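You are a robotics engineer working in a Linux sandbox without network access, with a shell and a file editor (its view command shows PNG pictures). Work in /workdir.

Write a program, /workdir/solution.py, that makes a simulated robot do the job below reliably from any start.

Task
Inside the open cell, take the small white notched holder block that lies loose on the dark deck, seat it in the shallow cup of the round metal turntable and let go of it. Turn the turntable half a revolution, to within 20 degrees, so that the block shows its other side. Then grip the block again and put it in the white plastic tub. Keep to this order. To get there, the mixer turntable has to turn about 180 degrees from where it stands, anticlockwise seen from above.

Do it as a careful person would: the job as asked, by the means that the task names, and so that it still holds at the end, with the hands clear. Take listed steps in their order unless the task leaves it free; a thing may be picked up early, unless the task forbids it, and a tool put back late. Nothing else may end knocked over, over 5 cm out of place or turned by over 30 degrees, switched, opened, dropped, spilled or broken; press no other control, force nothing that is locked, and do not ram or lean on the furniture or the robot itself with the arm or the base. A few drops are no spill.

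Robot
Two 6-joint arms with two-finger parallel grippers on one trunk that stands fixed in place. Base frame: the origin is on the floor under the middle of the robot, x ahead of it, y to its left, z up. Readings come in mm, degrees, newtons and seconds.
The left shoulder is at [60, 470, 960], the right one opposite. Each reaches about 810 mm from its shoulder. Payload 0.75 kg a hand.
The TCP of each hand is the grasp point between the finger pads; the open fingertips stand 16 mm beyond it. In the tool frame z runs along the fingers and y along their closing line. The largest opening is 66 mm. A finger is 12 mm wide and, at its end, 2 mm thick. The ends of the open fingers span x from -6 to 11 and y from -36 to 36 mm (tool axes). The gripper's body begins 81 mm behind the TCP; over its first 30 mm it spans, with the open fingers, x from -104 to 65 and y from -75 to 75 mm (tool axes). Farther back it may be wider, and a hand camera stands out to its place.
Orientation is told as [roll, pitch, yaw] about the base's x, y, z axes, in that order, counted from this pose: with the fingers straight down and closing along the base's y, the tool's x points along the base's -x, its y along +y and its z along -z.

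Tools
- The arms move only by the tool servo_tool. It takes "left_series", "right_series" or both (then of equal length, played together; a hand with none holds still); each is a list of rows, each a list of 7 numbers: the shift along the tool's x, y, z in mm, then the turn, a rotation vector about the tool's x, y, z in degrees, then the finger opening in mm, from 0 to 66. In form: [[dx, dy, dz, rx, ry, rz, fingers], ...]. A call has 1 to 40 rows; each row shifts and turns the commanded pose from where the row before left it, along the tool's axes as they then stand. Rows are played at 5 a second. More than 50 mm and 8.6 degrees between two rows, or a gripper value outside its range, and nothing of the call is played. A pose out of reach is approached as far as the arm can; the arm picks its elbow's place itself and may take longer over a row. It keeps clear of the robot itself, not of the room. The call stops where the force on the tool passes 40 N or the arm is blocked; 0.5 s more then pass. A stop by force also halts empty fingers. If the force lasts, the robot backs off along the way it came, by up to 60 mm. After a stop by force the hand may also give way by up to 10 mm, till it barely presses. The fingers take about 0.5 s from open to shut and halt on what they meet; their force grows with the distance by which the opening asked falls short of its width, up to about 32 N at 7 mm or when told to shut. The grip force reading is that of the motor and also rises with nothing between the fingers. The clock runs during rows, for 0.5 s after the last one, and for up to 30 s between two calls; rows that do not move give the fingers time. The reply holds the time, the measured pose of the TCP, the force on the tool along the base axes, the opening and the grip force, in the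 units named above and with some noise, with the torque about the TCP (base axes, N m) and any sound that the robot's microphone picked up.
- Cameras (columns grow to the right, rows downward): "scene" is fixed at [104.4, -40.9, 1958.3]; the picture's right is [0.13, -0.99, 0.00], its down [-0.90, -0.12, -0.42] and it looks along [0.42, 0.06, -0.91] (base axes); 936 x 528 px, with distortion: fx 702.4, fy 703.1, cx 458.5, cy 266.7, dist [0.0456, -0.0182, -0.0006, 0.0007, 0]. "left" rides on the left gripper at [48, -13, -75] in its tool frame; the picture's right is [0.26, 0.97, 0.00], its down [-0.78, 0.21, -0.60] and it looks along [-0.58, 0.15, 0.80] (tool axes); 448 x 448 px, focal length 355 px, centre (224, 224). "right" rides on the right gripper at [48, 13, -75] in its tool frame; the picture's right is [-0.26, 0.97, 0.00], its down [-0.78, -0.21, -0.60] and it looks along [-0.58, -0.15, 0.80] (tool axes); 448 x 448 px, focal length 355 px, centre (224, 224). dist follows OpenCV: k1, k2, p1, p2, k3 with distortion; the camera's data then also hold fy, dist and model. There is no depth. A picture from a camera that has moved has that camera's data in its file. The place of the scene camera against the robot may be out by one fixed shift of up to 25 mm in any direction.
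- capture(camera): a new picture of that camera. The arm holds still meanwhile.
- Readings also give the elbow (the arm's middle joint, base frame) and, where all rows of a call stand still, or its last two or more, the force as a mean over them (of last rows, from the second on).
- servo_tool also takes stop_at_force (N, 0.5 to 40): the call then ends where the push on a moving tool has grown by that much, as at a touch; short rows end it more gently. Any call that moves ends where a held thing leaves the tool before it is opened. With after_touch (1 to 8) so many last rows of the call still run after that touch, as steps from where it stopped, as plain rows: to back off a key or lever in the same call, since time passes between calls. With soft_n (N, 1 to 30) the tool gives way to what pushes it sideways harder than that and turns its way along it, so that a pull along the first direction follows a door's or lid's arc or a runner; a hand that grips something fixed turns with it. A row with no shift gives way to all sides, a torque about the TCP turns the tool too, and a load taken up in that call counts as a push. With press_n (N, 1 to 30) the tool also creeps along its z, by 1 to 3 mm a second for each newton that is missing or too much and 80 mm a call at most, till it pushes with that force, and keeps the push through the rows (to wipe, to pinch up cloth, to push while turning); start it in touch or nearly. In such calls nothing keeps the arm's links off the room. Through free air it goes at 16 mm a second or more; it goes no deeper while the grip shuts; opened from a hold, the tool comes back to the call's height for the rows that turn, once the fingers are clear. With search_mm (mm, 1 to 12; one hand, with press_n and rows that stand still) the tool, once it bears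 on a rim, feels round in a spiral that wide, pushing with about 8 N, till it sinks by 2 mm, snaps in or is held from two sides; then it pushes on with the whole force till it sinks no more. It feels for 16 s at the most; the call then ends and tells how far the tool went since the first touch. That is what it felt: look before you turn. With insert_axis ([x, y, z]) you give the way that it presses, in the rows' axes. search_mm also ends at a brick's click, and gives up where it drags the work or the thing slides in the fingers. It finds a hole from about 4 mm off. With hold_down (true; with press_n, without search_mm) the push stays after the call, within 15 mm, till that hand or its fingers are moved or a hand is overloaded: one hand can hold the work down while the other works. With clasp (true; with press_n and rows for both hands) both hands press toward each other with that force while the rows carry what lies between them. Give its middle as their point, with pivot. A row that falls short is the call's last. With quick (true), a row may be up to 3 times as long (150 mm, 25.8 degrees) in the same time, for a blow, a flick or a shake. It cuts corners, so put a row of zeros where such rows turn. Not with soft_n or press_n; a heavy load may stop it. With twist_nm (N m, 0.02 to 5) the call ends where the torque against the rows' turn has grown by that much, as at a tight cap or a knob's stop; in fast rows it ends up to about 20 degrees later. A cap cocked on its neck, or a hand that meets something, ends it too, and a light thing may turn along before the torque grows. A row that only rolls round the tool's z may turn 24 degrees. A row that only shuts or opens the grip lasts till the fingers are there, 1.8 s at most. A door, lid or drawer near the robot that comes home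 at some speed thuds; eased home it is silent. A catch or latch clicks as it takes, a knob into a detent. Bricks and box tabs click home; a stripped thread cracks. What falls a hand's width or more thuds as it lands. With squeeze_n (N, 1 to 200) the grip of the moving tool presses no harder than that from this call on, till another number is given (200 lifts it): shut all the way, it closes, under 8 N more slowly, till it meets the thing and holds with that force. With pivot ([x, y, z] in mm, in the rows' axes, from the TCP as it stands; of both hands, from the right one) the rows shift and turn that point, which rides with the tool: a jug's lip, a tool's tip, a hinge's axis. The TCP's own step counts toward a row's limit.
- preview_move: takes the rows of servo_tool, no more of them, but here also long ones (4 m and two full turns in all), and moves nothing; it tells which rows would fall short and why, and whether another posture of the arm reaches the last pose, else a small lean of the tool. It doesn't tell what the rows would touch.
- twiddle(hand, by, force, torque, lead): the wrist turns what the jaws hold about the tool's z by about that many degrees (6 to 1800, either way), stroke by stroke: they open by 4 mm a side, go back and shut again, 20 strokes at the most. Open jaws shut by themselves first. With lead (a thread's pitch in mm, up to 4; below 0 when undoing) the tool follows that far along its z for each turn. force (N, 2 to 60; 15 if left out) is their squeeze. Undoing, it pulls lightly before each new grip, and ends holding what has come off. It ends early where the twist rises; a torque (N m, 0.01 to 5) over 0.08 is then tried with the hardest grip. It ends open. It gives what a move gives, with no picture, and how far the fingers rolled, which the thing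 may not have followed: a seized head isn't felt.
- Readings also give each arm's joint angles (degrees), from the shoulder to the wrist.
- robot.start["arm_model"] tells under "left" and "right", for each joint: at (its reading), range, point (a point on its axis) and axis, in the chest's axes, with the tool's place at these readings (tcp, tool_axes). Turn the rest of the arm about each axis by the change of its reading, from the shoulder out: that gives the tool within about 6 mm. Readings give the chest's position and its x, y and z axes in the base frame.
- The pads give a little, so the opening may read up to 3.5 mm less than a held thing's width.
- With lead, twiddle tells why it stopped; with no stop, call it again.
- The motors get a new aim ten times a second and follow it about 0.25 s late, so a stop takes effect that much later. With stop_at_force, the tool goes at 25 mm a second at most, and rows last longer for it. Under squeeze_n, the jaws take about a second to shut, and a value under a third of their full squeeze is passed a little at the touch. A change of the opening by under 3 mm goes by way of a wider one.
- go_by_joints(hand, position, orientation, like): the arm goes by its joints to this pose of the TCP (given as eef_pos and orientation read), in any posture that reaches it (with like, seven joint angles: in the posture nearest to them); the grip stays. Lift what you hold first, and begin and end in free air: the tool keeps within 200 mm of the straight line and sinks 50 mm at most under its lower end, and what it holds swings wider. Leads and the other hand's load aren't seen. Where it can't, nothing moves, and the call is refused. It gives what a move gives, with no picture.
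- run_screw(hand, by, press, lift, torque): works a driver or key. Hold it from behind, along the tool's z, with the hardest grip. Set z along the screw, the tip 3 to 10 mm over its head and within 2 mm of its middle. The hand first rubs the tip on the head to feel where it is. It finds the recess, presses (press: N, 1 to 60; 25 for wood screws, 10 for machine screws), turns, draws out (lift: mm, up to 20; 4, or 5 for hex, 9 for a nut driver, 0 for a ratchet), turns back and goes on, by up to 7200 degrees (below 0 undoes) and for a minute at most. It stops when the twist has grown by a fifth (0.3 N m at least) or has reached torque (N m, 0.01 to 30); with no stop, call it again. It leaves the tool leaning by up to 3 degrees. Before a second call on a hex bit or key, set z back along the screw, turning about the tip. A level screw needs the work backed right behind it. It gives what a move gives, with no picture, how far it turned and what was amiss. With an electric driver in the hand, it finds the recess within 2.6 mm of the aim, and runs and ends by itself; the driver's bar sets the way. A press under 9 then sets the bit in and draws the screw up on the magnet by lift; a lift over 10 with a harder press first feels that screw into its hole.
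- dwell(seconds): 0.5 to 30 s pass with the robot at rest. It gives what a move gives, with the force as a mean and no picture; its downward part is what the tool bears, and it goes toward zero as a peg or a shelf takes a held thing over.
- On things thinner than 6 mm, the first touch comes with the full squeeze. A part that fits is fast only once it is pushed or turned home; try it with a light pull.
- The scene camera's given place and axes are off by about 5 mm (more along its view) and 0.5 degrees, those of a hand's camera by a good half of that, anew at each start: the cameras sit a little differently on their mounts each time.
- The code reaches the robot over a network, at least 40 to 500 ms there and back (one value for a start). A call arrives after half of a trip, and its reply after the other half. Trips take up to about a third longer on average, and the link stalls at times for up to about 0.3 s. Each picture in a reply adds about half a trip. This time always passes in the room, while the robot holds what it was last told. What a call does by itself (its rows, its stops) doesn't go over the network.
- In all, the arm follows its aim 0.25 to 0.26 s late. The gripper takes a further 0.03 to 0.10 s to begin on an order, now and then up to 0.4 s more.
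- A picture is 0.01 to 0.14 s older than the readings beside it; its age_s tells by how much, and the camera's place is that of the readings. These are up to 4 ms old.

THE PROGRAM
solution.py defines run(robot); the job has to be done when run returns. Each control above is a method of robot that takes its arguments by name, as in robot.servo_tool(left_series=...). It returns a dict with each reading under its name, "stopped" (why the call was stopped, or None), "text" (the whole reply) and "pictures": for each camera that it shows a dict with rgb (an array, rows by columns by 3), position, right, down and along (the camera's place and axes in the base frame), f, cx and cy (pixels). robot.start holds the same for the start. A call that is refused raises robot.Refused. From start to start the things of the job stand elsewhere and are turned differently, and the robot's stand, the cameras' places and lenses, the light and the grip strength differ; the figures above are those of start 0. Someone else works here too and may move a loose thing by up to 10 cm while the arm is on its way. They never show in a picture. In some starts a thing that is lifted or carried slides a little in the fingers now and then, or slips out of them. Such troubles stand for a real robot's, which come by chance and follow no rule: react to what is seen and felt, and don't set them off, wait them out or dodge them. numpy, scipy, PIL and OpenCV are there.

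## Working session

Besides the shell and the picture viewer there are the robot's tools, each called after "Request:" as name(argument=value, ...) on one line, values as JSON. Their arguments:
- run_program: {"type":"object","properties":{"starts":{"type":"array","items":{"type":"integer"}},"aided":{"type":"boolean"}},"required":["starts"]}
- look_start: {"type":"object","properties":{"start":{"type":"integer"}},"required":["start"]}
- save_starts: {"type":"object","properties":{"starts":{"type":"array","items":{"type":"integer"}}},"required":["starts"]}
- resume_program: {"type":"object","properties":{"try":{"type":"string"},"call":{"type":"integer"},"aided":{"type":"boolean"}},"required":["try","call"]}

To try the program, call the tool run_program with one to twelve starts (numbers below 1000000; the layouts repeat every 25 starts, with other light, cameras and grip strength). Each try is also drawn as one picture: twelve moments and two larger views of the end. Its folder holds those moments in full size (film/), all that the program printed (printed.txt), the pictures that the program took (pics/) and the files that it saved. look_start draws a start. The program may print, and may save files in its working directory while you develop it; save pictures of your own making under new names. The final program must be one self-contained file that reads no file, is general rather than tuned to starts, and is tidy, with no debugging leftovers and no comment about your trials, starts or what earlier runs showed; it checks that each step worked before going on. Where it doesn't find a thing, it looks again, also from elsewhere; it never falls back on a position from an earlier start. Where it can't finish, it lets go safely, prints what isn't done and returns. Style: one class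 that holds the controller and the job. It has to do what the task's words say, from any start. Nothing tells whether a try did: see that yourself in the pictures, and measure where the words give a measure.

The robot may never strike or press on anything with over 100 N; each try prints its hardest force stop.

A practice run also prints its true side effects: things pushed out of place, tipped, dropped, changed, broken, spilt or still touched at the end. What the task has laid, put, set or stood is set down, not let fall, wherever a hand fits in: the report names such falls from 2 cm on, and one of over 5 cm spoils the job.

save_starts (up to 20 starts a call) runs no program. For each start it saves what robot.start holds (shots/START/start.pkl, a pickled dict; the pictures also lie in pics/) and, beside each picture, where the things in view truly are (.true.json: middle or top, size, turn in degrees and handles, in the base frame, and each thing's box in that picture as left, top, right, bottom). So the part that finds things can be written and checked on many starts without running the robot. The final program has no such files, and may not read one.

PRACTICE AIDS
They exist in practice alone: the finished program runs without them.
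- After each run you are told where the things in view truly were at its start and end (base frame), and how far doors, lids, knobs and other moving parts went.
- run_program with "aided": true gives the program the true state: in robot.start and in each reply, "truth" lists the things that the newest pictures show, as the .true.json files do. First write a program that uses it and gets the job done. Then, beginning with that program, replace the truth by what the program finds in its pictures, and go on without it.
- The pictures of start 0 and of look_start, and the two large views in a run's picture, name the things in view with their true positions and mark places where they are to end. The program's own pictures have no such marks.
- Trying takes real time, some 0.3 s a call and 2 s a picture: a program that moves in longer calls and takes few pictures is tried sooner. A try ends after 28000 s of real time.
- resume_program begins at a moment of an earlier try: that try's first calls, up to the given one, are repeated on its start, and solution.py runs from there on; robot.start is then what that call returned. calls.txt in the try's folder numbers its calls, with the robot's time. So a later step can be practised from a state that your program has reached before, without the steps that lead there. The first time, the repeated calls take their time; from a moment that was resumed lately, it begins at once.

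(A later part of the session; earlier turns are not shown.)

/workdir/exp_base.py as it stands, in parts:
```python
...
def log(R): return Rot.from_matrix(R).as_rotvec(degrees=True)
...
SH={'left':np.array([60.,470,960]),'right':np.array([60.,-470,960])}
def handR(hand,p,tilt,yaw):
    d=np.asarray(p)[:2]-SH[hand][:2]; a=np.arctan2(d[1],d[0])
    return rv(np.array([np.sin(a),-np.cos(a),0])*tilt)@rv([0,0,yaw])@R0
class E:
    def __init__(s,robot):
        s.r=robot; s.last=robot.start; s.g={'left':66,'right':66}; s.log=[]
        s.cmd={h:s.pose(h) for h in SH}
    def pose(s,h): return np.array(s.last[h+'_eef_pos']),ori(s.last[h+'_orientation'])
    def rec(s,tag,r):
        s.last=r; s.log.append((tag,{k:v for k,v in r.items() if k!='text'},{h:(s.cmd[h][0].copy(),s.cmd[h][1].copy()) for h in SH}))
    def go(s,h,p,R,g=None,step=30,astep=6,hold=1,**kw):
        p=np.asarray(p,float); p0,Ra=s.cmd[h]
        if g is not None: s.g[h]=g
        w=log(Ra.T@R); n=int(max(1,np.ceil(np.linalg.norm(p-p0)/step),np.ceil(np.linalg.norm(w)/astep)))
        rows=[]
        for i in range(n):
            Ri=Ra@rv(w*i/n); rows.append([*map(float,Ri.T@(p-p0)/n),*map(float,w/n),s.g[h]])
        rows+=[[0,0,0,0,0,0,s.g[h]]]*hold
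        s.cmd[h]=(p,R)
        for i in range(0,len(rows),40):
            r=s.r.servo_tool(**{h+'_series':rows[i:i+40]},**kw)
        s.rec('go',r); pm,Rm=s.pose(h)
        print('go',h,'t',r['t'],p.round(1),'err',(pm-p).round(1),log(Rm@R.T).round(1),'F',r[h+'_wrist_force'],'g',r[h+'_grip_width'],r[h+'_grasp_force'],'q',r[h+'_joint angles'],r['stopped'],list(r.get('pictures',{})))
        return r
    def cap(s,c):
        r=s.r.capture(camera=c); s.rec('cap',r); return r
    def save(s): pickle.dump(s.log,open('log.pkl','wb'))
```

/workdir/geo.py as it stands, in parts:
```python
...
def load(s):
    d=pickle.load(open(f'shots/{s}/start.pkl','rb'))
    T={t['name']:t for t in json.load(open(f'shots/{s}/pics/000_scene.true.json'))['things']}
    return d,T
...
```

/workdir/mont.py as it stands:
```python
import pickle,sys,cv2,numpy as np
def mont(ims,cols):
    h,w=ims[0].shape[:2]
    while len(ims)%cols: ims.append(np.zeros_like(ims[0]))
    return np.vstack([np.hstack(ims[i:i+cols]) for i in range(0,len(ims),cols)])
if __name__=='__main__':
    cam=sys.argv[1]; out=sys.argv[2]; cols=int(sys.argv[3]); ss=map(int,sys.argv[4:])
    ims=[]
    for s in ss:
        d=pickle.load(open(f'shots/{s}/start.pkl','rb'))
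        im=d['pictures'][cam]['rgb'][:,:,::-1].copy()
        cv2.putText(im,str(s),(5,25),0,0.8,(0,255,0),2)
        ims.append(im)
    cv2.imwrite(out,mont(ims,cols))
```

```bash
cd /workdir; ls runs/003_start0 runs/003_start0/pics | head -30; cut -c1-230 runs/003_start0/printed.txt | grep -v "^{" | head -80; head -20 runs/003_start0/calls.txt | cut -c1-200
```

```text
runs/003_start0:
calls.txt
film
film.png
log.pkl
pics
printed.txt
solution.py

runs/003_start0/pics:
000_left.json
000_left.png
000_right.json
000_right.png
000_scene.json
000_scene.png
004_left.json
004_left.png
007_left.json
007_left.png
009_left.json
009_left.png
011_left.json
011_left.png
014_left.json
014_left.png
017_left.json
017_left.png
019_left.json
019_left.png
go left t 1.1 [ 301.   186.7 1174.5] err [ 0.   0.1 -0.1] [0. 0. 0.] F [2.0, -3.7, 5.0] g 66.0 0.2 q [49.6, 8.3, 0.0, 56.8, 0.1, 115.6, 49.5] None []
go left t 2.3 [ 301.   186.7 1174.5] err [ 0.   0.1 -0.2] [0. 0. 0.] F [2.0, -3.5, 4.4] g 66.0 0.1 q [49.6, 8.3, 0.0, 56.9, 0.1, 115.6, 49.5] None []
t: 2.3
left_eef_pos: [301.0, 186.8, 1174.3]
left_orientation: [0.5, 0.5, -0.1]
left_wrist_force: [2.0, -3.5, 4.4]
left_mean force: [2.19, -2.99, 4.41]
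left_ft_torque: [0.23, 0.08, 0.07]
left_grip_width: 66.0
left_grasp_force: 0.1
left_joint angles: [49.6, 8.3, 0.0, 56.9, 0.1, 115.6, 49.5]
left_elbow: [126.0, 391.8, 1248.0]
right_eef_pos: [227.8, -642.0, 1158.2]
right_orientation: [0.3, 0.2, -0.1]
right_wrist_force: [0.4, -1.8, 0.3]
right_mean force: [0.53, -1.26, 1.28]
right_ft_torque: [-0.01, 0.04, -0.01]
right_grip_width: 66.0
right_grasp_force: 0.0
right_joint angles: [-45.7, -19.3, 0.0, 90.8, 0.0, 108.9, -45.7]
right_elbow: [30.1, -439.1, 1262.9]
left joints allow a turn about the tool's z of: [220.0, -120.0]
chest position: [-0.0, 0.1, 959.8]
chest axes: [[1.0, 0.0, 0.0], [0.0, 1.0, 0.0], [0.0, 0.0, 1.0]]
go left t 4.3 [ 472.  134. 1136.] err [-68.5  16.2   9.9] [-1.5 -1.4 -0.1] F [21.1, -18.6, 15.9] g 66.0 0.1 q [42.9, 32.5, 0.0, 24.3, 0.2, 121.2, 42.8] stopped in row 6 (left hand): the force on the tool passed its limit at 40 N (
go left t 6.7 [ 532.  134. 1056.] err [-67.3  13.7  11.5] [-1.3 -1.   0.2] F [21.1, -17.9, 11.3] g 66.0 0.0 q [38.6, 25.5, 0.0, 53.4, -0.1, 89.5, 38.8] None []
go left t 8.5 [ 562.  134. 1016.] err [-66.7  11.5  11.5] [-1.7 -1.   0.1] F [19.8, -15.4, 6.3] g 66.0 0.1 q [36.8, 22.3, 0.0, 68.1, -0.4, 67.8, 37.1] None []
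go left t 11.5 [ 562.  164. 1016.] err [-66.3  11.2  10.5] [-1.7 -1.  -0. ] F [19.4, -14.2, 5.1] g 66.0 0.0 q [34.1, 18.7, 0.0, 73.8, -0.1, 65.8, -10.8] None []
go left t 16.2 [ 562.  104. 1016.] err [-69.8  16.1  27.6] [-2.4 -2.3 -0.3] F [-15.2, 14.1, -6.7] g 66.0 0.0 q [39.2, 24.3, 0.0, 62.1, -0.7, 70.3, 84.1] None []
go left t 19.2 [582. 134. 986.] err [-67.3  11.9  30.4] [-2.8 -2.6 -0.1] F [6.6, -4.6, 6.7] g 66.0 0.0 q [35.6, 24.4, 0.0, 67.3, -0.2, 64.6, 35.7] None []
go left t 22.1 [512. 154. 976.] err [-64.8  12.7  13.3] [-1.6 -1.1  0.2] F [14.1, -10.3, 0.5] g 66.0 0.1 q [39.2, 3.2, 0.0, 112.5, -8.9, 17.7, 17.0] None []
go left t 24.0 [482. 164. 966.] err [-49.5   8.   19.2] [2.2 4.5 0.5] F [11.6, -11.5, -2.5] g 66.0 0.0 q [40.1, 0.1, 0.0, 122.2, -51.2, 4.4, 60.3] None []
taken
go left t 26.2 [ 482.  164. 1046.] err [-49.    3.9  11.8] [ 2.8  4.6 -0.3] F [-0.4, 1.0, -9.3] g 66.0 0.1 q [40.3, -5.4, 0.0, 113.0, -9.9, 18.1, 17.9] None []
go left t 29.6 [ 471.  220. 1026.] err [-51.6   6.1  30.7] [ 1.9  3.  -0.5] F [-18.1, 11.5, -10.8] g 66.0 0.1 q [34.1, 17.8, 0.0, 66.8, 0.1, 99.0, 33.6] None []
go left t 31.9 [491. 220. 976.] err [-52.5   5.2  34.5] [ 1.2  2.6 -0.5] F [1.6, -1.9, 6.6] g 66.0 0.0 q [32.7, 20.4, 0.0, 71.6, 0.4, 90.8, 52.2] None []
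go left t 36.3 [501. 220. 976.] err [-53.4   8.   29.3] [1.8 3.1 0.2] F [-19.0, 11.5, -8.1] g 66.0 0.0 q [31.9, 22.5, 0.0, 69.4, 0.2, 91.7, -36.0] None []
go left t 42.5 [501. 220. 976.] err [-52.7   7.1  28.3] [ 1.6  3.3 -0.3] F [-2.6, 1.5, -0.1] g 66.0 0.1 q [31.9, 22.8, 0.0, 69.0, 0.3, 91.9, 101.6] None []
go left t 47.6 [471. 250. 986.] err [-49.7   5.   23.5] [2.1 4.1 0.2] F [14.3, -10.0, 4.1] g 66.0 0.2 q [31.4, -3.0, 0.0, 107.0, -1.8, 50.6, 2.4] None []
go left t 49.7 [471. 250. 986.] err [-49.9   5.3  23.3] [2.1 4.1 0.2] F [13.2, -8.9, 3.3] g 66.0 0.1 q [31.4, -3.0, 0.0, 107.1, -1.8, 50.6, 2.4] None []
go left t 51.9 [471. 250. 986.] err [-50.    5.5  23.1] [2.3 4.  0.2] F [11.5, -6.2, -0.7] g 40.0 0.0 q [31.4, -3.1, 0.0, 107.2, -2.0, 50.6, 2.4] None []
go left t 54.1 [471. 250. 986.] err [-50.3   5.4  23. ] [2.2 4.  0.2] F [12.3, -7.7, 2.6] g 20.0 0.1 q [31.4, -3.1, 0.0, 107.3, -1.9, 50.5, 2.4] None []
go left t 56.4 [471. 250. 986.] err [-50.4   6.   23.1] [2.3 4.  0.1] F [5.7, -2.4, -3.6] g 0.0 24.9 q [31.4, -3.2, 0.0, 107.3, -2.0, 50.6, 2.4] None []
go left t 59.9 [ 450.    0. 1120.] err [-41.7  41.7   4.2] [1.2 1.7 3.1] F [-9.2, 12.7, -8.3] g 66.0 0.0 q [51.1, 40.0, 0.0, 17.1, -0.8, 105.0, 4.0] None []
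go left t 62.1 [ 490.  -70. 1080.] err [-37.8  40.5 -15.7] [2.8 2.8 3. ] F [20.0, -25.4, 10.7] g 66.0 0.1 q [52.5, 35.5, 0.0, 43.6, -2.4, 64.9, 6.0] None []
go left t 64.2 [ 490.  -70. 1082.] err [-38.4  40.9 -19. ] [2.9 2.8 3. ] F [-0.4, 0.4, -7.3] g 66.0 0.1 q [52.6, 35.5, 0.0, 44.0, -2.4, 64.8, 6.0] None []
go left t 65.4 [ 490.  -70. 1084.] err [-38.9  41.5 -16.3] [2.8 2.8 3. ] F [-7.0, 10.6, -11.1] g 66.0 0.0 q [52.6, 35.4, 0.0, 43.2, -2.4, 65.5, 6.0] None []
go left t 66.6 [ 490.  -70. 1086.] err [-39.   41.6 -13.9] [2.6 2.6 3. ] F [-10.4, 12.4, -12.0] g 66.0 0.0 q [52.6, 35.4, 0.0, 42.5, -2.4, 65.9, 5.9] None []
go left t 67.8 [ 490.  -70. 1084.] err [-38.8  41.6 -11.2] [2.6 2.6 3.1] F [-5.7, 6.3, -6.7] g 66.0 0.0 q [52.6, 35.4, 0.0, 42.5, -2.4, 65.9, 5.9] None []
go left t 69.0 [ 490.  -70. 1082.] err [-38.4  41.   -9.7] [2.4 2.4 3.1] F [15.4, -20.7, 10.0] g 66.0 0.0 q [52.6, 35.4, 0.0, 42.6, -2.4, 65.5, 6.0] None []
go left t 70.2 [ 490.  -70. 1080.] err [-38.3  40.7 -12.9] [2.7 2.7 3. ] F [17.8, -22.4, 11.4] g 66.0 0.1 q [52.6, 35.4, 0.0, 43.5, -2.4, 65.0, 6.0] None []
go left t 71.4 [ 490.  -70. 1078.] err [-38.   40.3 -12.4] [2.6 2.6 3. ] F [17.3, -21.8, 9.8] g 66.0 0.1 q [52.6, 35.4, 0.0, 43.8, -2.4, 64.6, 6.0] None []
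go left t 72.7 [ 490.  -70. 1076.] err [-38.   40.2 -15.1] [2.8 2.7 3. ] F [18.6, -24.2, 11.2] g 66.0 0.0 q [52.6, 35.4, 0.0, 44.6, -2.4, 64.0, 6.0] None []
go left t 73.9 [ 490.  -70. 1074.] err [-38.1  40.2 -15.6] [2.9 2.8 2.9] F [18.8, -24.1, 9.7] g 66.0 0.0 q [52.6, 35.3, 0.0, 45.2, -2.4, 63.6, 6.0] None []
go left t 75.1 [ 492.  -70. 1074.] err [-40.1  40.2 -15.5] [2.8 2.7 3. ] F [16.5, -20.7, 8.2] g 66.0 0.1 q [52.6, 35.3, 0.0, 45.2, -2.4, 63.5, 6.0] None []
go left t 76.3 [ 494.  -70. 1074.] err [-40.8  41.1 -15.3] [2.8 2.7 3. ] F [-4.0, 5.4, -7.9] g 66.0 0.2 q [52.4, 35.2, 0.0, 45.3, -2.4, 63.5, 5.9] None []
go left t 77.5 [ 496.  -70. 1074.] err [-41.   42.4 -10.9] [2.5 2.4 3.1] F [-12.6, 14.0, -11.2] g 66.0 0.0 q [52.2, 35.2, 0.0, 44.7, -2.3, 63.8, 5.7] None []
go left t 78.8 [ 498.  -70. 1074.] err [-41.4  42.9  -6. ] [2.1 2.2 3.1] F [-15.2, 18.4, -11.7] g 66.0 0.1 q [52.0, 35.1, 0.0, 44.0, -2.2, 64.0, 5.5] None []
1 1.1 s servo_tool
2 2.3 s servo_tool
3 4.3 s servo_tool
4 4.6 s capture
5 6.7 s servo_tool
6 6.9 s capture
7 8.5 s servo_tool
8 8.7 s capture
9 11.5 s servo_tool
10 11.8 s capture
11 16.2 s servo_tool
12 16.4 s capture
13 19.2 s servo_tool
14 19.5 s capture
15 22.1 s servo_tool
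16 22.5 s capture
17 24.0 s servo_tool
18 24.3 s capture
19 26.2 s servo_tool
20 29.6 s servo_tool
```

View /workdir/runs/003_start0/film.png

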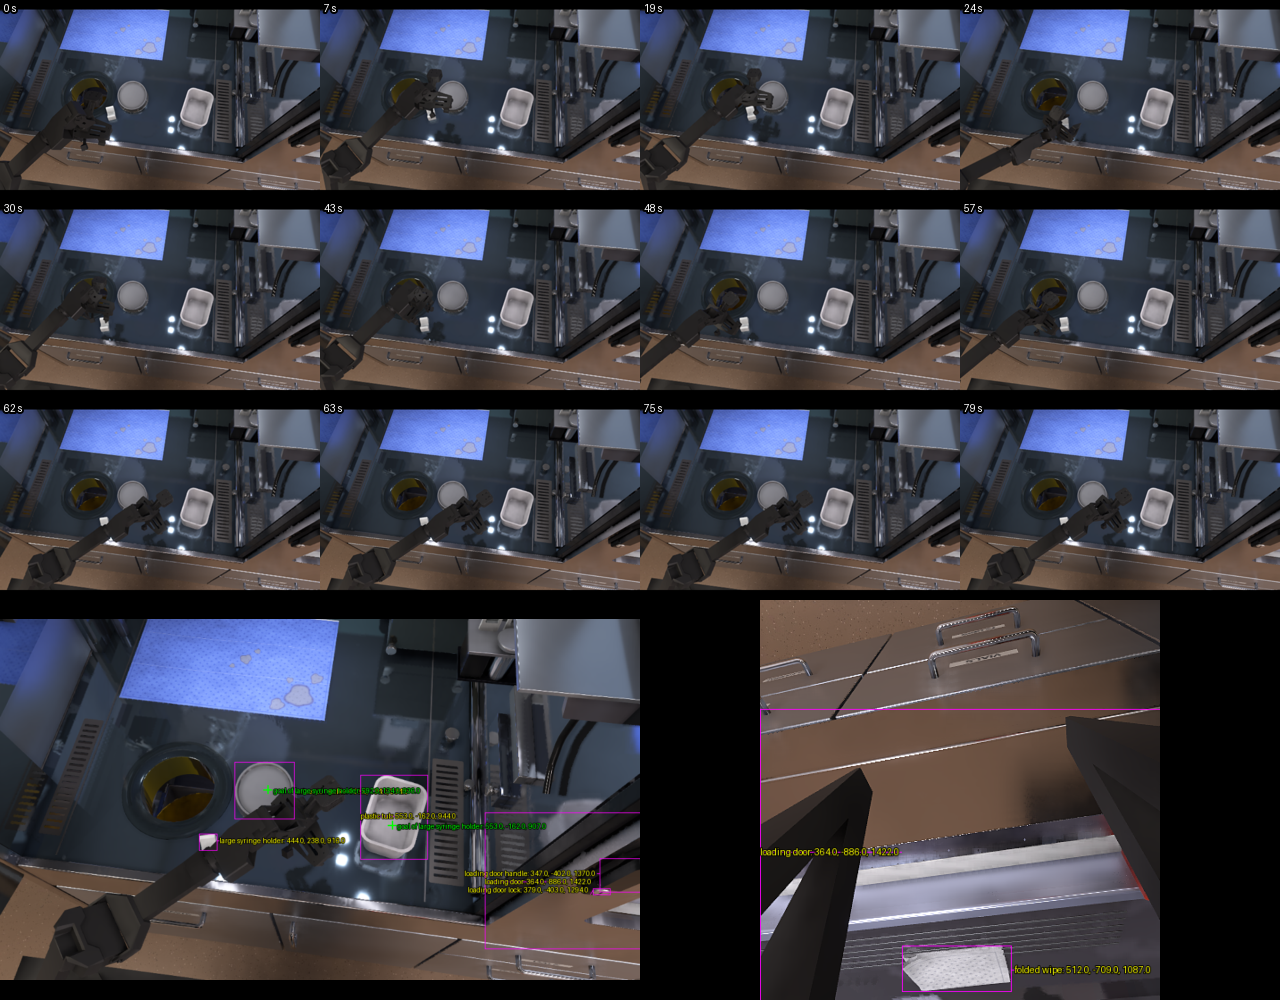

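```bash
cd /workdir; python3 -c "
import pickle,cv2,numpy as np
from mont import mont
L=pickle.load(open('runs/003_start0/log.pkl','rb'))
print(L[2][1]['stopped']); 
ims=[]
for i,(tag,r,c) in enumerate(L):
    if r['stopped']: print(i,r['stopped'])
    if 'left' in r['pictures']:
        im=r['pictures']['left']['rgb'][:,:,::-1].copy(); cv2.putText(im,str(i),(5,25),0,0.8,(0,255,0),2); ims.append(im)
        print(i,r['left_eef_pos'],r['left_orientation'],[t['centre'] for t in r['truth'] if 'syr' in t['name']])
cv2.imwrite('v/a.png',mont([ims[k] for k in (1,2,3,4,5,6,8,9,10,11,14,18)],4))
print(L[-1][1].keys())
"
```

```text
stopped in row 6 (left hand): the force on the tool passed its limit at 40 N (the readings are from after the stop); the commanded pose is now the measured one
2 stopped in row 6 (left hand): the force on the tool passed its limit at 40 N (the readings are from after the stop); the commanded pose is now the measured oneTraceback (most recent call last):
  File "<string>", line 11, in <module>
    print(i,r['left_eef_pos'],r['left_orientation'],[t['centre'] for t in r['truth'] if 'syr' in t['name']])
            ~^^^^^^^^^^^^^^^^
KeyError: 'left_eef_pos'
```

View /workdir/v/a.png

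```text
The path /workdir/v/a.png does not exist. Please provide a valid path.
```

```bash
cd /workdir; python3 -c "
import pickle,cv2,numpy as np
from mont import mont
L=pickle.load(open('runs/003_start0/log.pkl','rb'))
ims=[]
for i,(tag,r,c) in enumerate(L):
    if 'left' in r['pictures']:
        im=r['pictures']['left']['rgb'][:,:,::-1].copy(); cv2.putText(im,str(i),(5,25),0,0.8,(0,255,0),2); ims.append(im)
        print(i,L[i-1][1]['left_eef_pos'],r['pictures']['left']['position'],[t['centre'] for t in r['truth'] if 'syr' in t['name']]); last=r
cv2.imwrite('v/a.png',mont([ims[k] for k in (1,2,3,4,5,6,8,9,10,11,14,18)],4))
print(L[-1][1].keys()); print({k:v for k,v in last.items() if k not in('pictures','truth')})
"
```

```text
3 [403.5, 150.2, 1145.9] [ 351.1  141.  1222.4] [[501.0, 220.0, 916.0]]
5 [464.7, 147.7, 1067.5] [ 404.9  143.5 1133.2] [[501.0, 220.0, 916.0]]
7 [495.3, 145.5, 1027.5] [ 426.1  147.6 1084.5] [[501.0, 220.0, 916.0]]
9 [495.7, 175.2, 1026.5] [ 431.9  214.  1077. ] [[501.0, 220.0, 916.0]]
11 [492.2, 120.1, 1043.6] [ 442.6   95.3 1114.7] [[501.0, 220.0, 916.0]]
13 [514.7, 145.9, 1016.4] [ 443.6  148.6 1071.1] [[501.0, 220.0, 916.0]]
15 [447.2, 166.7, 989.3] [ 366.1  202.3 1005.7] [[501.0, 220.0, 916.0]]
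17 [432.5, 172.0, 985.2] [350.3 209.1 989.7] [[444.0, 238.0, 916.0]]
20 [419.4, 226.1, 1056.7] [ 374.8  211.3 1132.7] [[444.0, 238.0, 916.0]]
22 [438.5, 225.2, 1010.5] [ 400.8  195.5 1083.8] [[444.0, 238.0, 916.0]]
24 [447.6, 228.0, 1005.3] [ 421.4  265.5 1082.2] [[444.0, 238.0, 916.0]]
26 [448.3, 227.1, 1004.3] [ 447.5  175.  1077.4] [[444.0, 238.0, 916.0]]
28 [421.3, 255.0, 1009.5] [ 348.7  280.6 1055.5] [[444.0, 238.0, 916.0]]
30 [421.1, 255.3, 1009.3] [ 348.5  280.9 1055.3] [[444.0, 238.0, 916.0]]
32 [421.0, 255.5, 1009.1] [ 348.3  281.4 1055.3] [[444.0, 238.0, 916.0]]
34 [420.7, 255.4, 1009.0] [ 347.9  281.3 1055.3] [[444.0, 238.0, 916.0]]
36 [420.6, 256.0, 1009.1] [ 347.9  281.8 1055.3] [[444.0, 238.0, 916.0]]
39 [408.3, 41.7, 1124.2] [ 352.    83.7 1179. ] [[444.0, 238.0, 916.0]]
41 [452.2, -29.5, 1064.3] [ 386.3   23.3 1095.5] [[444.0, 238.0, 916.0]]
dict_keys(['stopped', 't', 'left_eef_pos', 'left_orientation', 'left_wrist_force', 'left_ft_torque', 'left_grip_width', 'left_grasp_force', 'left_joint angles', 'left_elbow', 'right_eef_pos', 'right_orientation', 'right_wrist_force', 'right_ft_torque', 'right_grip_width', 'right_grasp_force', 'right_joint angles', 'right_elbow', "left joints allow a turn about the tool's z of", 'chest position', 'chest axes', 'stops so far', 'truth', 'pictures'])
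{'stopped': None, 'taken': ''}
```

View /workdir/v/a.png

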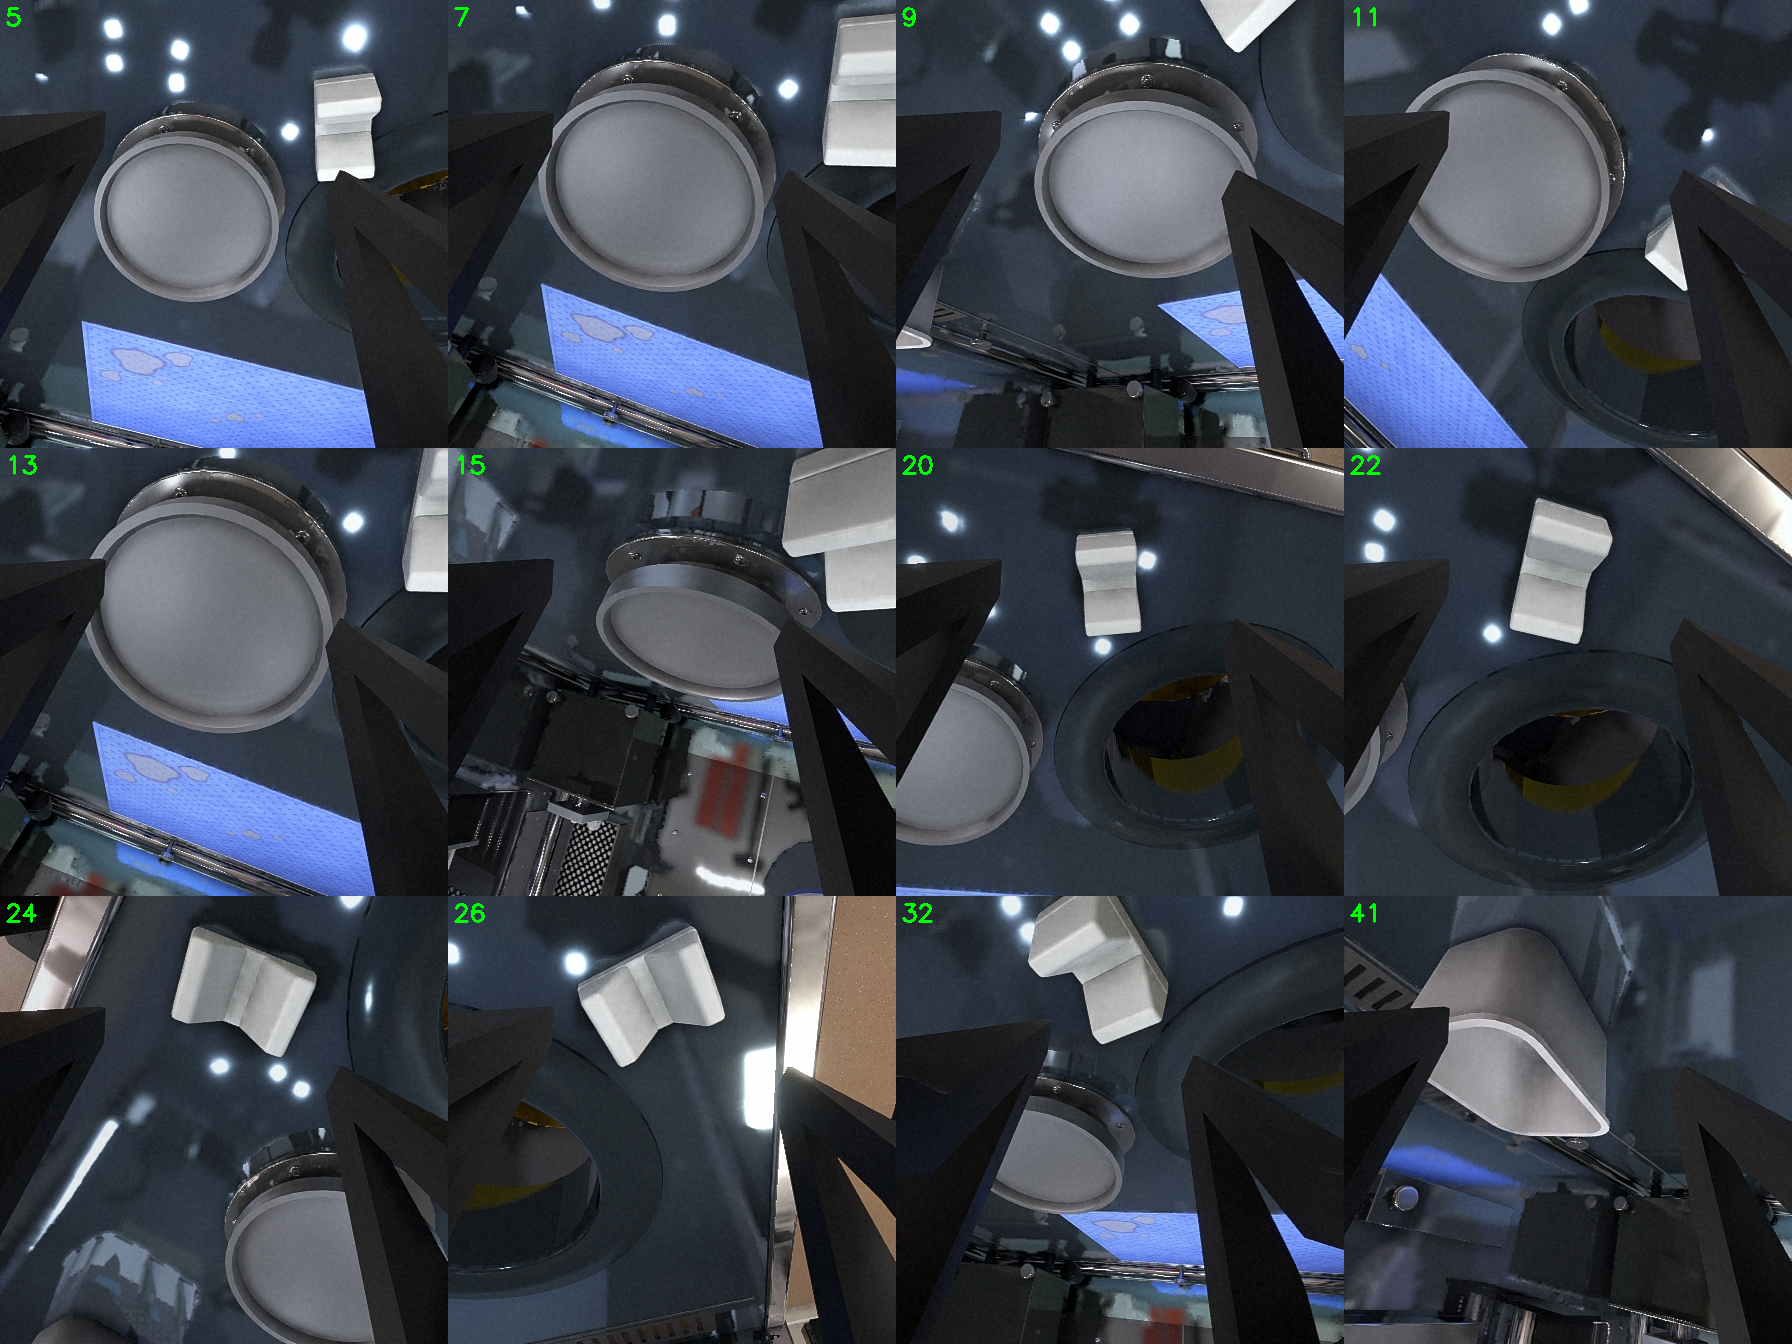

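```bash
cd /workdir; python3 - <<'E'
s=open('exp_base.py').read()
s=s.replace("""        s.rec('go',r); pm,Rm=s.pose(h)
        print('go',h,'t',r['t'],p.round(1),'err',(pm-p).round(1),log(Rm@R.T).round(1),'F',r[h+'_wrist_force'],'g',r[h+'_grip_width'],r[h+'_grasp_force'],'q',r[h+'_joint angles'],r['stopped'],list(r.get('pictures',{})))
""","""            if r['stopped']: break
        s.rec('go',r); pm,Rm=s.pose(h)
        q=np.array(r[h+'_joint angles'])[[0,1,3,4,5,6]]; qc=ik(h,p,R)
        print('t',r['t'],p.round(0),'e',(pm-p).round(1),log(Rm@R.T).round(1),'F',np.round(r[h+'_wrist_force']),'q',q,'dq',(q-qc).round(1),(r['stopped'] or '')[:70])
        if r['stopped']: s.cmd[h]=(pm,Rm)
""").replace("s.last=r; s.log","s.last={**s.last,**r}; s.log").replace("class E:",'''def ik(h,p,R):
    sg=-1 if h=='left' else 1
    w=p-199.7*R[:,2]-SH[h]; a=np.arctan2(w[1],w[0]); r=np.hypot(w[0],w[1]); d=np.hypot(r,w[2])
    L1,L2=np.hypot(300,60),300.; o=np.arctan2(60,300)
    b=np.arccos(np.clip((d*d-L1*L1-L2*L2)/(2*L1*L2),-1,1))
    u=np.arctan2(r,w[2])-np.arctan2(L2*np.sin(b),L1+L2*np.cos(b))
    f=u+b; ra=np.array([np.cos(a),np.sin(a),0]); n=np.array([-np.sin(a),np.cos(a),0])
    fz=np.sin(f)*ra+np.cos(f)*np.array([0,0,1]); fx=np.cross(n,fz)
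    M=np.array([fx,n,fz])@R
    q5=np.arctan2(M[1,2],M[0,2]); q6=np.arccos(M[2,2]); q7=np.arctan2(M[2,1],-M[2,0])
    return np.degrees([sg*a,u-o,b+o,sg*q5,q6,sg*q7])
class E:''')
open('exp_base.py','w').write(s)
E
cat > exp2.py <<'E'
def run(robot):
    e=E(robot); h='left'
    def P(az,r,z): return np.array([60+r*np.cos(np.radians(az)),470+r*np.sin(np.radians(az)),z])
    def G(az,r,z,tilt,yaw=None,**kw):
        p=P(az,r,z); return e.go(h,p,handR(h,p,tilt,az if yaw is None else yaw),**kw)
    G(-35,500,1050,20,step=15)
    print('still'); 
    for i in range(3): G(-35,500,1050,20,hold=4)
    print('down 1mm steps')
    for z in (1030,1029,1028,1027,1026,1025,1024,1023): G(-35,500,z,20,step=10)
    print('up')
    for z in (1024,1025,1026,1027,1028,1029,1030,1031,1032,1033): G(-35,500,z,20,step=10)
    print('dwell')
    for i in range(3):
        r=robot.dwell(seconds=3); e.rec('d',r); print(e.pose(h)[0]-e.cmd[h][0])
    print('side')
    for az in (-35.2,-35.4,-35.6,-35.8,-36,-35.8,-35.6,-35.4,-35.2,-35): G(az,500,1033,20,step=10)
    print('out')
    for r in (540,570,600,620,630,640,650,655,660,665): G(-35,r,1000,20,step=5)
    print('in')
    for r in (655,640,600): G(-35,r,1000,20,step=5)
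    print('down at reach')
    for r in (600,620,640):
        G(-20,r,1030,20,step=8); G(-20,r,1000,20,step=5); G(-20,r,970,20,step=5); G(-20,r,1000,20,step=5)
    e.save()
E
cat exp_base.py exp2.py > solution.py
```

```text
(no output)
```

Request:
run_program(starts=[0])

```text
start 0: the program ran to its end; ended at 107 s after 60 calls; force stops 0; side effects: none; picture: runs/004_start0/film.png
truly, at the start (base frame, mm): large syringe holder middle [501.0, 220.0, 916.0], turned -158.0 degrees; mixer cup top [592.0, 134.0, 936.0], turned -90.0 degrees; mixer turntable middle [593.0, 134.0, 934.0], turned to -0.0 degrees (shut 0.0, open 360.0); plastic tub middle [553.0, -162.0, 944.0], turned -11.0 degrees; folded wipe middle [512.0, -709.0, 1087.0], its own corners [[474.0, -659.0, 1085.0], [472.0, -661.0, 1086.0], [472.0, -663.0, 1086.0], [475.0, -661.0, 1087.0]], 27% lying open; loading door lock middle [379.0, -403.0, 1294.0], turned to 90.0 degrees (shut 0.0, open 90.0); loading door handle middle [347.0, -402.0, 1370.0], turned to 0.0 degrees (shut 0.0, open 90.0); loading door middle [364.0, -886.0, 1422.0], turned to 0.0 degrees (shut 0.0, open 100.0)
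truly, at the end (base frame, mm): large syringe holder middle [501.0, 220.0, 916.0], turned -158.0 degrees; mixer cup top [592.0, 134.0, 936.0], turned -90.0 degrees; mixer turntable middle [593.0, 134.0, 934.0], turned to -0.0 degrees (shut 0.0, open 360.0); plastic tub middle [553.0, -162.0, 944.0], turned -11.0 degrees; folded wipe middle [512.0, -709.0, 1087.0], its own corners [[474.0, -659.0, 1085.0], [472.0, -661.0, 1086.0], [472.0, -663.0, 1086.0], [475.0, -661.0, 1087.0]], 27% lying open; loading door lock middle [379.0, -403.0, 1294.0], turned to 90.0 degrees (shut 0.0, open 90.0); loading door handle middle [347.0, -402.0, 1370.0], turned to 0.0 degrees (shut 0.0, open 90.0); stained absorbent pad middle [1003.0, 295.0, 900.0], its own corners [[830.0, 567.0, 900.0], [830.0, 22.0, 900.0], [1176.0, 22.0, 900.0], [1176.0, 567.0, 900.0]], 100% lying open; loading door middle [364.0, -886.0, 1422.0], turned to 0.0 degrees (shut 0.0, open 100.0); side shutter middle [770.0, 693.0, 1029.0], slid to 0.0 (shut 0.0, open 235.0)
truly, parts that move: mixer turntable turns from 0 (shut) to 360 (open) degrees: -0 at the start, -0 to -0 on the way, -0 at the end; loading door lock turns from 0 (shut) to 90 (open) degrees: 90 at the start, 90 to 90 on the way, 90 at the end; loading door handle turns from 0 (shut) to 90 (open) degrees: 0 at the start, 0 to 0 on the way, 0 at the end; loading door turns from 0 (shut) to 100 (open) degrees: 0 at the start, 0 to 0 on the way, 0 at the end; side shutter slides from 0 (shut) to 235 (open) mm: 0 at the start, 0 to 0 on the way, 0 at the end
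 -0. ] 
t 71.5 [ 605.   89. 1000.] e [-27.   19.2 -17.6] [0.6 1.2 0.1] F [ 4. -3. -2.] q [34.9 57.7 12.5  0.2 91.1  0. ] dq [-0.1 -0.1  1.2  0.2  0.2  0. ] 
in
t 73.0 [ 597.   94. 1000.] e [-26.1  18.6 -23.3] [0.8 1.6 0.2] F [ 32. -22.   8.] q [34.9 49.1 30.3  0.2 82.5  0.1] dq [-0.1 -8.4 19.   0.2 -8.7  0.1] 
t 75.3 [ 584.  103. 1000.] e [-25.8  17.9 -39.8] [1.7 3.  0.2] F [ 30. -22.   6.] q [34.9 44.4 42.   0.2 77.1  0.2] dq [ -0.1 -12.6  30.7   0.2 -14.6   0.2] 
t 77.9 [ 551.  126. 1000.] e [-26.2  18.  -35.2] [1.7 2.9 0.2] F [ 24. -17.   4.] q [35.  32.6 62.1  0.3 68.6  0.1] dq [ 0.  -5.7 16.1  0.3 -7.1  0.1] 
down at reach
t 82.9 [ 624.  265. 1030.] e [-28.3  18.2 -17.8] [ 0.5  1.5 -0.1] F [-25.   9.  -9.] q [19.1 30.7 56.5  0.4 74.4 -1.1] dq [-0.9 -9.4 19.6  0.4 -8.5 -1.1] 
t 85.1 [ 624.  265. 1000.] e [-27.1  18.1 -16. ] [ 0.4  1.4 -0. ] F [10. -4.  6.] q [19.1 31.  61.6  0.4 69.  -1.1] dq [-0.9 -7.3 15.6  0.4 -6.7 -1.1] 
t 87.3 [624. 265. 970.] e [-27.9  18.4 -13.8] [0.4 1.3 0.1] F [ 8. -3.  6.] q [19.1 31.2 66.6  0.4 63.5 -1. ] dq [-0.9 -6.7 14.1  0.4 -6.1 -1. ] 
t 89.6 [ 624.  265. 1000.] e [-29.9  19.2 -24.2] [ 0.7  2.2 -0. ] F [-18.   5.  -8.] q [19.1 31.  62.9  0.4 68.5 -1.1] dq [-0.9 -7.3 16.9  0.4 -7.2 -1.1] 
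t 91.6 [ 643.  258. 1030.] e [-27.8  19.  -18.7] [ 0.5  1.6 -0.1] F [-29.  10. -11.] q [19.  36.7 46.5  0.4 78.6 -1.1] dq [ -1.  -17.   35.2   0.4 -16.4  -1.1] 
t 93.8 [ 643.  258. 1000.] e [-26.8  18.8 -26.8] [ 0.8  2.4 -0. ] F [20. -7.  6.] q [19.  37.1 52.8  0.4 72.6 -1.1] dq [-1.  -9.3 21.6  0.4 -9.8 -1.1] 
t 96.1 [643. 258. 970.] e [-27.1  19.  -28.2] [0.8 2.4 0.1] F [21. -7.  5.] q [19.  37.4 58.4  0.4 66.8 -1.1] dq [-1.  -7.  17.6  0.4 -8.  -1.1] 
t 98.3 [ 643.  258. 1000.] e [-28.8  19.2 -34.4] [ 1.   2.9 -0. ] F [-11.   4.  -7.] q [19.1 37.1 54.1  0.4 71.9 -1. ] dq [ -0.9  -9.3  22.9   0.4 -10.5  -1. ] 
t 100.3 [ 661.  251. 1030.] e [-27.6  19.5 -18.3] [ 0.4  1.4 -0. ] F [-33.  11. -11.] q [19.  44.4 32.4  0.4 84.8 -1. ] dq [ -1.  -10.   21.1   0.4  -9.5  -1. ] 
t 102.5 [ 661.  251. 1000.] e [-26.5  19.  -39.7] [1.1 3.3 0.1] F [ 36. -12.   6.] q [19.  44.5 41.8  0.4 77.3 -0.9] dq [ -1.  -12.5  30.5   0.4 -14.4  -0.9] 
t 104.7 [661. 251. 970.] e [-28.3  19.6 -39.6] [1.1 3.3 0.2] F [ 33. -11.   3.] q [19.1 43.8 48.8  0.4 71.  -0.9] dq [ -0.9 -12.5  30.8   0.4 -14.7  -0.9] 
t 106.8 [ 661.  251. 1000.] e [-28.   19.4 -30.8] [0.8 2.6 0.1] F [-19.   6.  -8.] q [19.1 43.1 42.7  0.4 76.9 -0.9] dq [ -0.9 -13.9  31.4   0.4 -14.8  -0.9]
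```

```bash
cd /workdir; head -46 runs/004_start0/printed.txt
```

```text
t 3.7 [ 470.  183. 1050.] e [-1.   0.5  6.6] [-0.6 -0.5  0.2] F [ 2. -3.  8.] q [34.9 13.6 75.2  0.2 70.5  0.1] dq [-0.1 -0.6 -0.3  0.2  0.2  0.1] 
still
t 5.5 [ 470.  183. 1050.] e [-0.9  0.8  5.8] [-0.5 -0.4  0.2] F [ 1. -2.  7.] q [34.9 13.7 75.3  0.2 70.5  0.1] dq [-0.1 -0.5 -0.2  0.2  0.2  0.1] 
t 7.3 [ 470.  183. 1050.] e [-0.9  1.   5.3] [-0.4 -0.3  0.2] F [ 0. -1.  5.] q [34.9 13.7 75.4  0.2 70.5  0.1] dq [-0.1 -0.5 -0.1  0.2  0.2  0.1] 
t 9.1 [ 470.  183. 1050.] e [-1.1  1.   4.6] [-0.4 -0.2  0.2] F [-1. -0.  5.] q [34.9 13.7 75.4  0.2 70.5  0.1] dq [-0.1 -0.5 -0.1  0.2  0.2  0.1] 
down 1mm steps
t 10.5 [ 470.  183. 1030.] e [-0.3  0.4  6.9] [-0.6 -0.4  0.2] F [ 5. -2.  8.] q [34.9 13.8 78.7  0.2 66.9  0.1] dq [-0.1 -0.5 -0.5  0.2  0.4  0.1] 
t 11.7 [ 470.  183. 1029.] e [0.1 0.2 7.2] [-0.6 -0.4  0.2] F [ 3. -3.  8.] q [34.9 13.9 78.7  0.2 66.7  0.1] dq [-0.1 -0.4 -0.7  0.2  0.4  0.1] 
t 12.9 [ 470.  183. 1028.] e [-0.1  0.3  6.7] [-0.6 -0.3  0.2] F [ 2. -2.  8.] q [34.9 13.9 79.   0.2 66.5  0.1] dq [-0.1 -0.4 -0.5  0.2  0.4  0.1] 
t 14.2 [ 470.  183. 1027.] e [-0.2 -0.   6.7] [-0.6 -0.4  0.2] F [ 4. -2.  8.] q [34.9 13.9 79.1  0.2 66.3  0.1] dq [-0.1 -0.4 -0.6  0.2  0.3  0.1] 
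t 15.4 [ 470.  183. 1026.] e [-0.3 -0.   7.2] [-0.6 -0.3  0.2] F [ 2. -2.  7.] q [34.9 14.  79.2  0.2 66.2  0.1] dq [-0.1 -0.4 -0.7  0.2  0.4  0.1] 
t 16.7 [ 470.  183. 1025.] e [ 0.4 -0.1  7.6] [-0.6 -0.4  0.2] F [ 4. -2.  8.] q [34.9 14.  79.3  0.2 66.   0.1] dq [-0.1 -0.4 -0.7  0.2  0.4  0.1] 
t 17.9 [ 470.  183. 1024.] e [ 0.1 -0.   6.6] [-0.6 -0.3  0.2] F [ 4. -3.  7.] q [34.9 14.  79.7  0.2 65.8  0.1] dq [-0.1 -0.4 -0.5  0.2  0.4  0.1] 
t 19.1 [ 470.  183. 1023.] e [ 0.1 -0.   7.1] [-0.6 -0.3  0.2] F [ 2. -1.  6.] q [34.9 14.  79.7  0.2 65.7  0.1] dq [-0.1 -0.4 -0.7  0.2  0.5  0.1] 
up
t 20.3 [ 470.  183. 1024.] e [0.2 0.2 5.6] [-0.6 -0.3  0.2] F [-1.  1.  3.] q [34.9 14.1 79.7  0.2 65.7  0.1] dq [-0.1 -0.3 -0.5  0.2  0.3  0.1] 
t 21.4 [ 470.  183. 1025.] e [0.1 0.2 4.3] [-0.5 -0.2  0.2] F [ 1. -1.  4.] q [34.9 14.1 79.8  0.2 65.7  0.1] dq [-0.1 -0.3 -0.2  0.2  0.1  0.1] 
t 22.7 [ 470.  183. 1026.] e [-0.5  0.4  2.8] [-0.4 -0.1  0.2] F [-8.  5. -4.] q [34.9 14.1 79.8  0.2 65.9  0.1] dq [-0.1 -0.3 -0.1  0.2  0.1  0.1] 
t 23.9 [ 470.  183. 1027.] e [-0.7  0.5  1.7] [-0.3 -0.   0.2] F [-6.  5. -3.] q [34.9 14.1 79.8  0.2 65.9  0.1] dq [-0.1 -0.2  0.1  0.2 -0.1  0.1] 
t 25.0 [ 470.  183. 1028.] e [-1.3  0.7  0.7] [-0.3  0.1  0.2] F [-12.   9.  -5.] q [34.9 14.1 79.7  0.2 66.1  0.1] dq [-0.1 -0.2  0.2  0.2 -0.   0.1] 
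t 26.2 [ 470.  183. 1029.] e [-1.4  0.8 -0.2] [-0.2  0.2  0.2] F [-10.   7.  -6.] q [34.9 14.1 79.7  0.2 66.3  0.1] dq [-0.1 -0.2  0.3  0.2 -0.   0.1] 
t 27.4 [ 470.  183. 1030.] e [-1.8  1.  -1.1] [-0.1  0.3  0.2] F [-12.   8.  -7.] q [34.9 14.1 79.6  0.2 66.5  0.1] dq [-0.1 -0.2  0.4  0.2 -0.   0.1] 
t 28.6 [ 470.  183. 1031.] e [-1.6  0.9 -1.9] [-0.2  0.2  0.2] F [-10.   7.  -6.] q [34.9 14.1 79.6  0.2 66.5  0.1] dq [-0.1 -0.2  0.6  0.2 -0.2  0.1] 
t 29.8 [ 470.  183. 1032.] e [-1.7  1.2 -1.4] [-0.1  0.3  0.2] F [-15.  10.  -9.] q [34.9 14.1 79.3  0.2 66.9  0.1] dq [-0.1 -0.2  0.5  0.2  0.   0.1] 
t 31.0 [ 470.  183. 1033.] e [-1.8  1.2 -2.1] [-0.1  0.4  0.2] F [-9.  6. -5.] q [34.9 14.2 79.2  0.2 67.   0.1] dq [-0.1 -0.1  0.5  0.2 -0.1  0.1] 
dwell
[-1.37602214  1.08821818 -1.7       ]
[-1.17602214  0.98821818 -1.3       ]
[-0.87602214  0.68821818 -1.1       ]
side
t 43.6 [ 469.  182. 1033.] e [-0.1  1.8 -1.1] [-0.2  0.2  0.4] F [-3.  4. -2.] q [35.  14.2 78.9  0.2 67.1  0.1] dq [-0.2 -0.1  0.2  0.2  0.   0.1] 
t 44.8 [ 468.  180. 1033.] e [ 0.4  1.6 -0.8] [-0.2  0.2  0.3] F [ 4. -1.  3.] q [35.1 14.2 78.8  0.2 67.   0. ] dq [-0.3 -0.1  0.1  0.2 -0.1 -0. ] 
t 46.0 [ 467.  179. 1033.] e [-0.1  1.2 -0.9] [-0.2  0.2  0.2] F [ 1. -0.  1.] q [35.4 14.3 78.8  0.2 67.   0. ] dq [-0.2  0.   0.1  0.2 -0.1 -0. ] 
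t 47.3 [ 466.  178. 1033.] e [-1.1  2.5 -0.8] [0.2 0.6 0.2] F [-13.  10.  -8.] q [35.6 14.3 78.7  0.3 67.6 -0.1] dq [-0.2  0.   0.   0.3  0.5 -0.1] 
t 48.5 [ 465.  176. 1033.] e [-0.6  2.5 -0.7] [0.1 0.5 0.1] F [-11.   8.  -5.] q [35.7 14.3 78.6  0.2 67.6 -0.2] dq [-0.3  0.  -0.1  0.2  0.5 -0.2] 
t 49.8 [ 466.  178. 1033.] e [-1.3  0.9 -0.4] [ 0.1  0.4 -0.1] F [-5.  2. -0.] q [35.7 14.3 78.6  0.2 67.6 -0.2] dq [-0.1  0.  -0.1  0.2  0.5 -0.2] 
t 51.0 [ 467.  179. 1033.] e [-1.7  0.8 -0.3] [ 0.1  0.4 -0.3] F [-8.  4. -3.] q [35.5 14.3 78.6  0.2 67.6 -0.3] dq [-0.1  0.  -0.1  0.2  0.5 -0.3] 
t 52.2 [ 468.  180. 1033.] e [-1.9 -0.3 -0.1] [ 0.   0.4 -0.2] F [-3.  1. -0.] q [35.4 14.3 78.6  0.2 67.5 -0.2] dq [ 0.   0.  -0.1  0.2  0.4 -0.2] 
t 53.5 [ 469.  182. 1033.] e [-1.7 -0.2 -0.1] [ 0.   0.4 -0.2] F [-4.  1. -0.] q [35.2 14.3 78.6  0.2 67.5 -0.2] dq [ 0.   0.  -0.1  0.2  0.4 -0.2] 
t 54.7 [ 470.  183. 1033.] e [-1.5 -0.6  0.1] [-0.   0.3 -0.2] F [-1. -1.  1.] q [35.1 14.3 78.6  0.2 67.4 -0.1] dq [ 0.1  0.  -0.1  0.2  0.3 -0.1] 
out
t 57.9 [ 502.  160. 1000.] e [-3.2  2.  -0.6] [0.  0.4 0. ] F [-17.  12.  -5.] q [34.9 22.6 72.4  0.3 65.3 -0.1] dq [-0.1 -0.5  0.7  0.3  0.1 -0.1] 
t 60.2 [ 527.  143. 1000.] e [-0.9  1.3  0. ] [-0.3  0.1 -0. ] F [-21.  15.  -8.] q [34.9 29.6 61.1  0.3 69.3 -0.1] dq [-0.1 -0.3  0.6  0.3 -0.2 -0.1] 
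t 62.6 [ 551.  126. 1000.] e [-1.1  1.1  0. ] [-0.2  0.2  0.1] F [-25.  18.  -9.] q [34.9 38.  46.7  0.2 75.5 -0.1] dq [-0.1 -0.3  0.7  0.2 -0.2 -0.1] 
t 64.4 [ 568.  114. 1000.] e [-1.1  1.5 -0.2] [-0.2  0.2  0.1] F [-27.  21. -11.] q [34.9 45.7 32.6  0.2 81.8  0. ] dq [-0.1 -0.7  1.4  0.2 -0.6 -0. ] 
t 65.9 [ 576.  109. 1000.] e [-1.4  1.7 -2.8] [0.1 0.5 0. ] F [-15.  10.  -3.] q [34.9 54.  17.   0.2 89.6 -0.1] dq [-0.1 -2.6  5.7  0.2 -2.5 -0.1] 
```

```bash
cd /workdir
python3 -c "
import pickle,cv2,numpy as np
from mont import mont
L=pickle.load(open('runs/003_start0/log.pkl','rb'))
def crop(i,cx,cy,h):
    k=400/h; M=np.array([[k,0,400-k*cx],[0,k,400-k*cy]])
    im=cv2.warpAffine(L[i][1]['pictures']['left']['rgb'][:,:,::-1],M,(800,800),flags=cv2.INTER_CUBIC)
    return (255*(im/255.)**0.8).astype(np.uint8)
cv2.imwrite('v/a.png',mont([crop(7,215,170,135),crop(15,260,160,130),crop(24,245,95,85),crop(26,205,100,85)],2))
"
```

```text
(no output)
```

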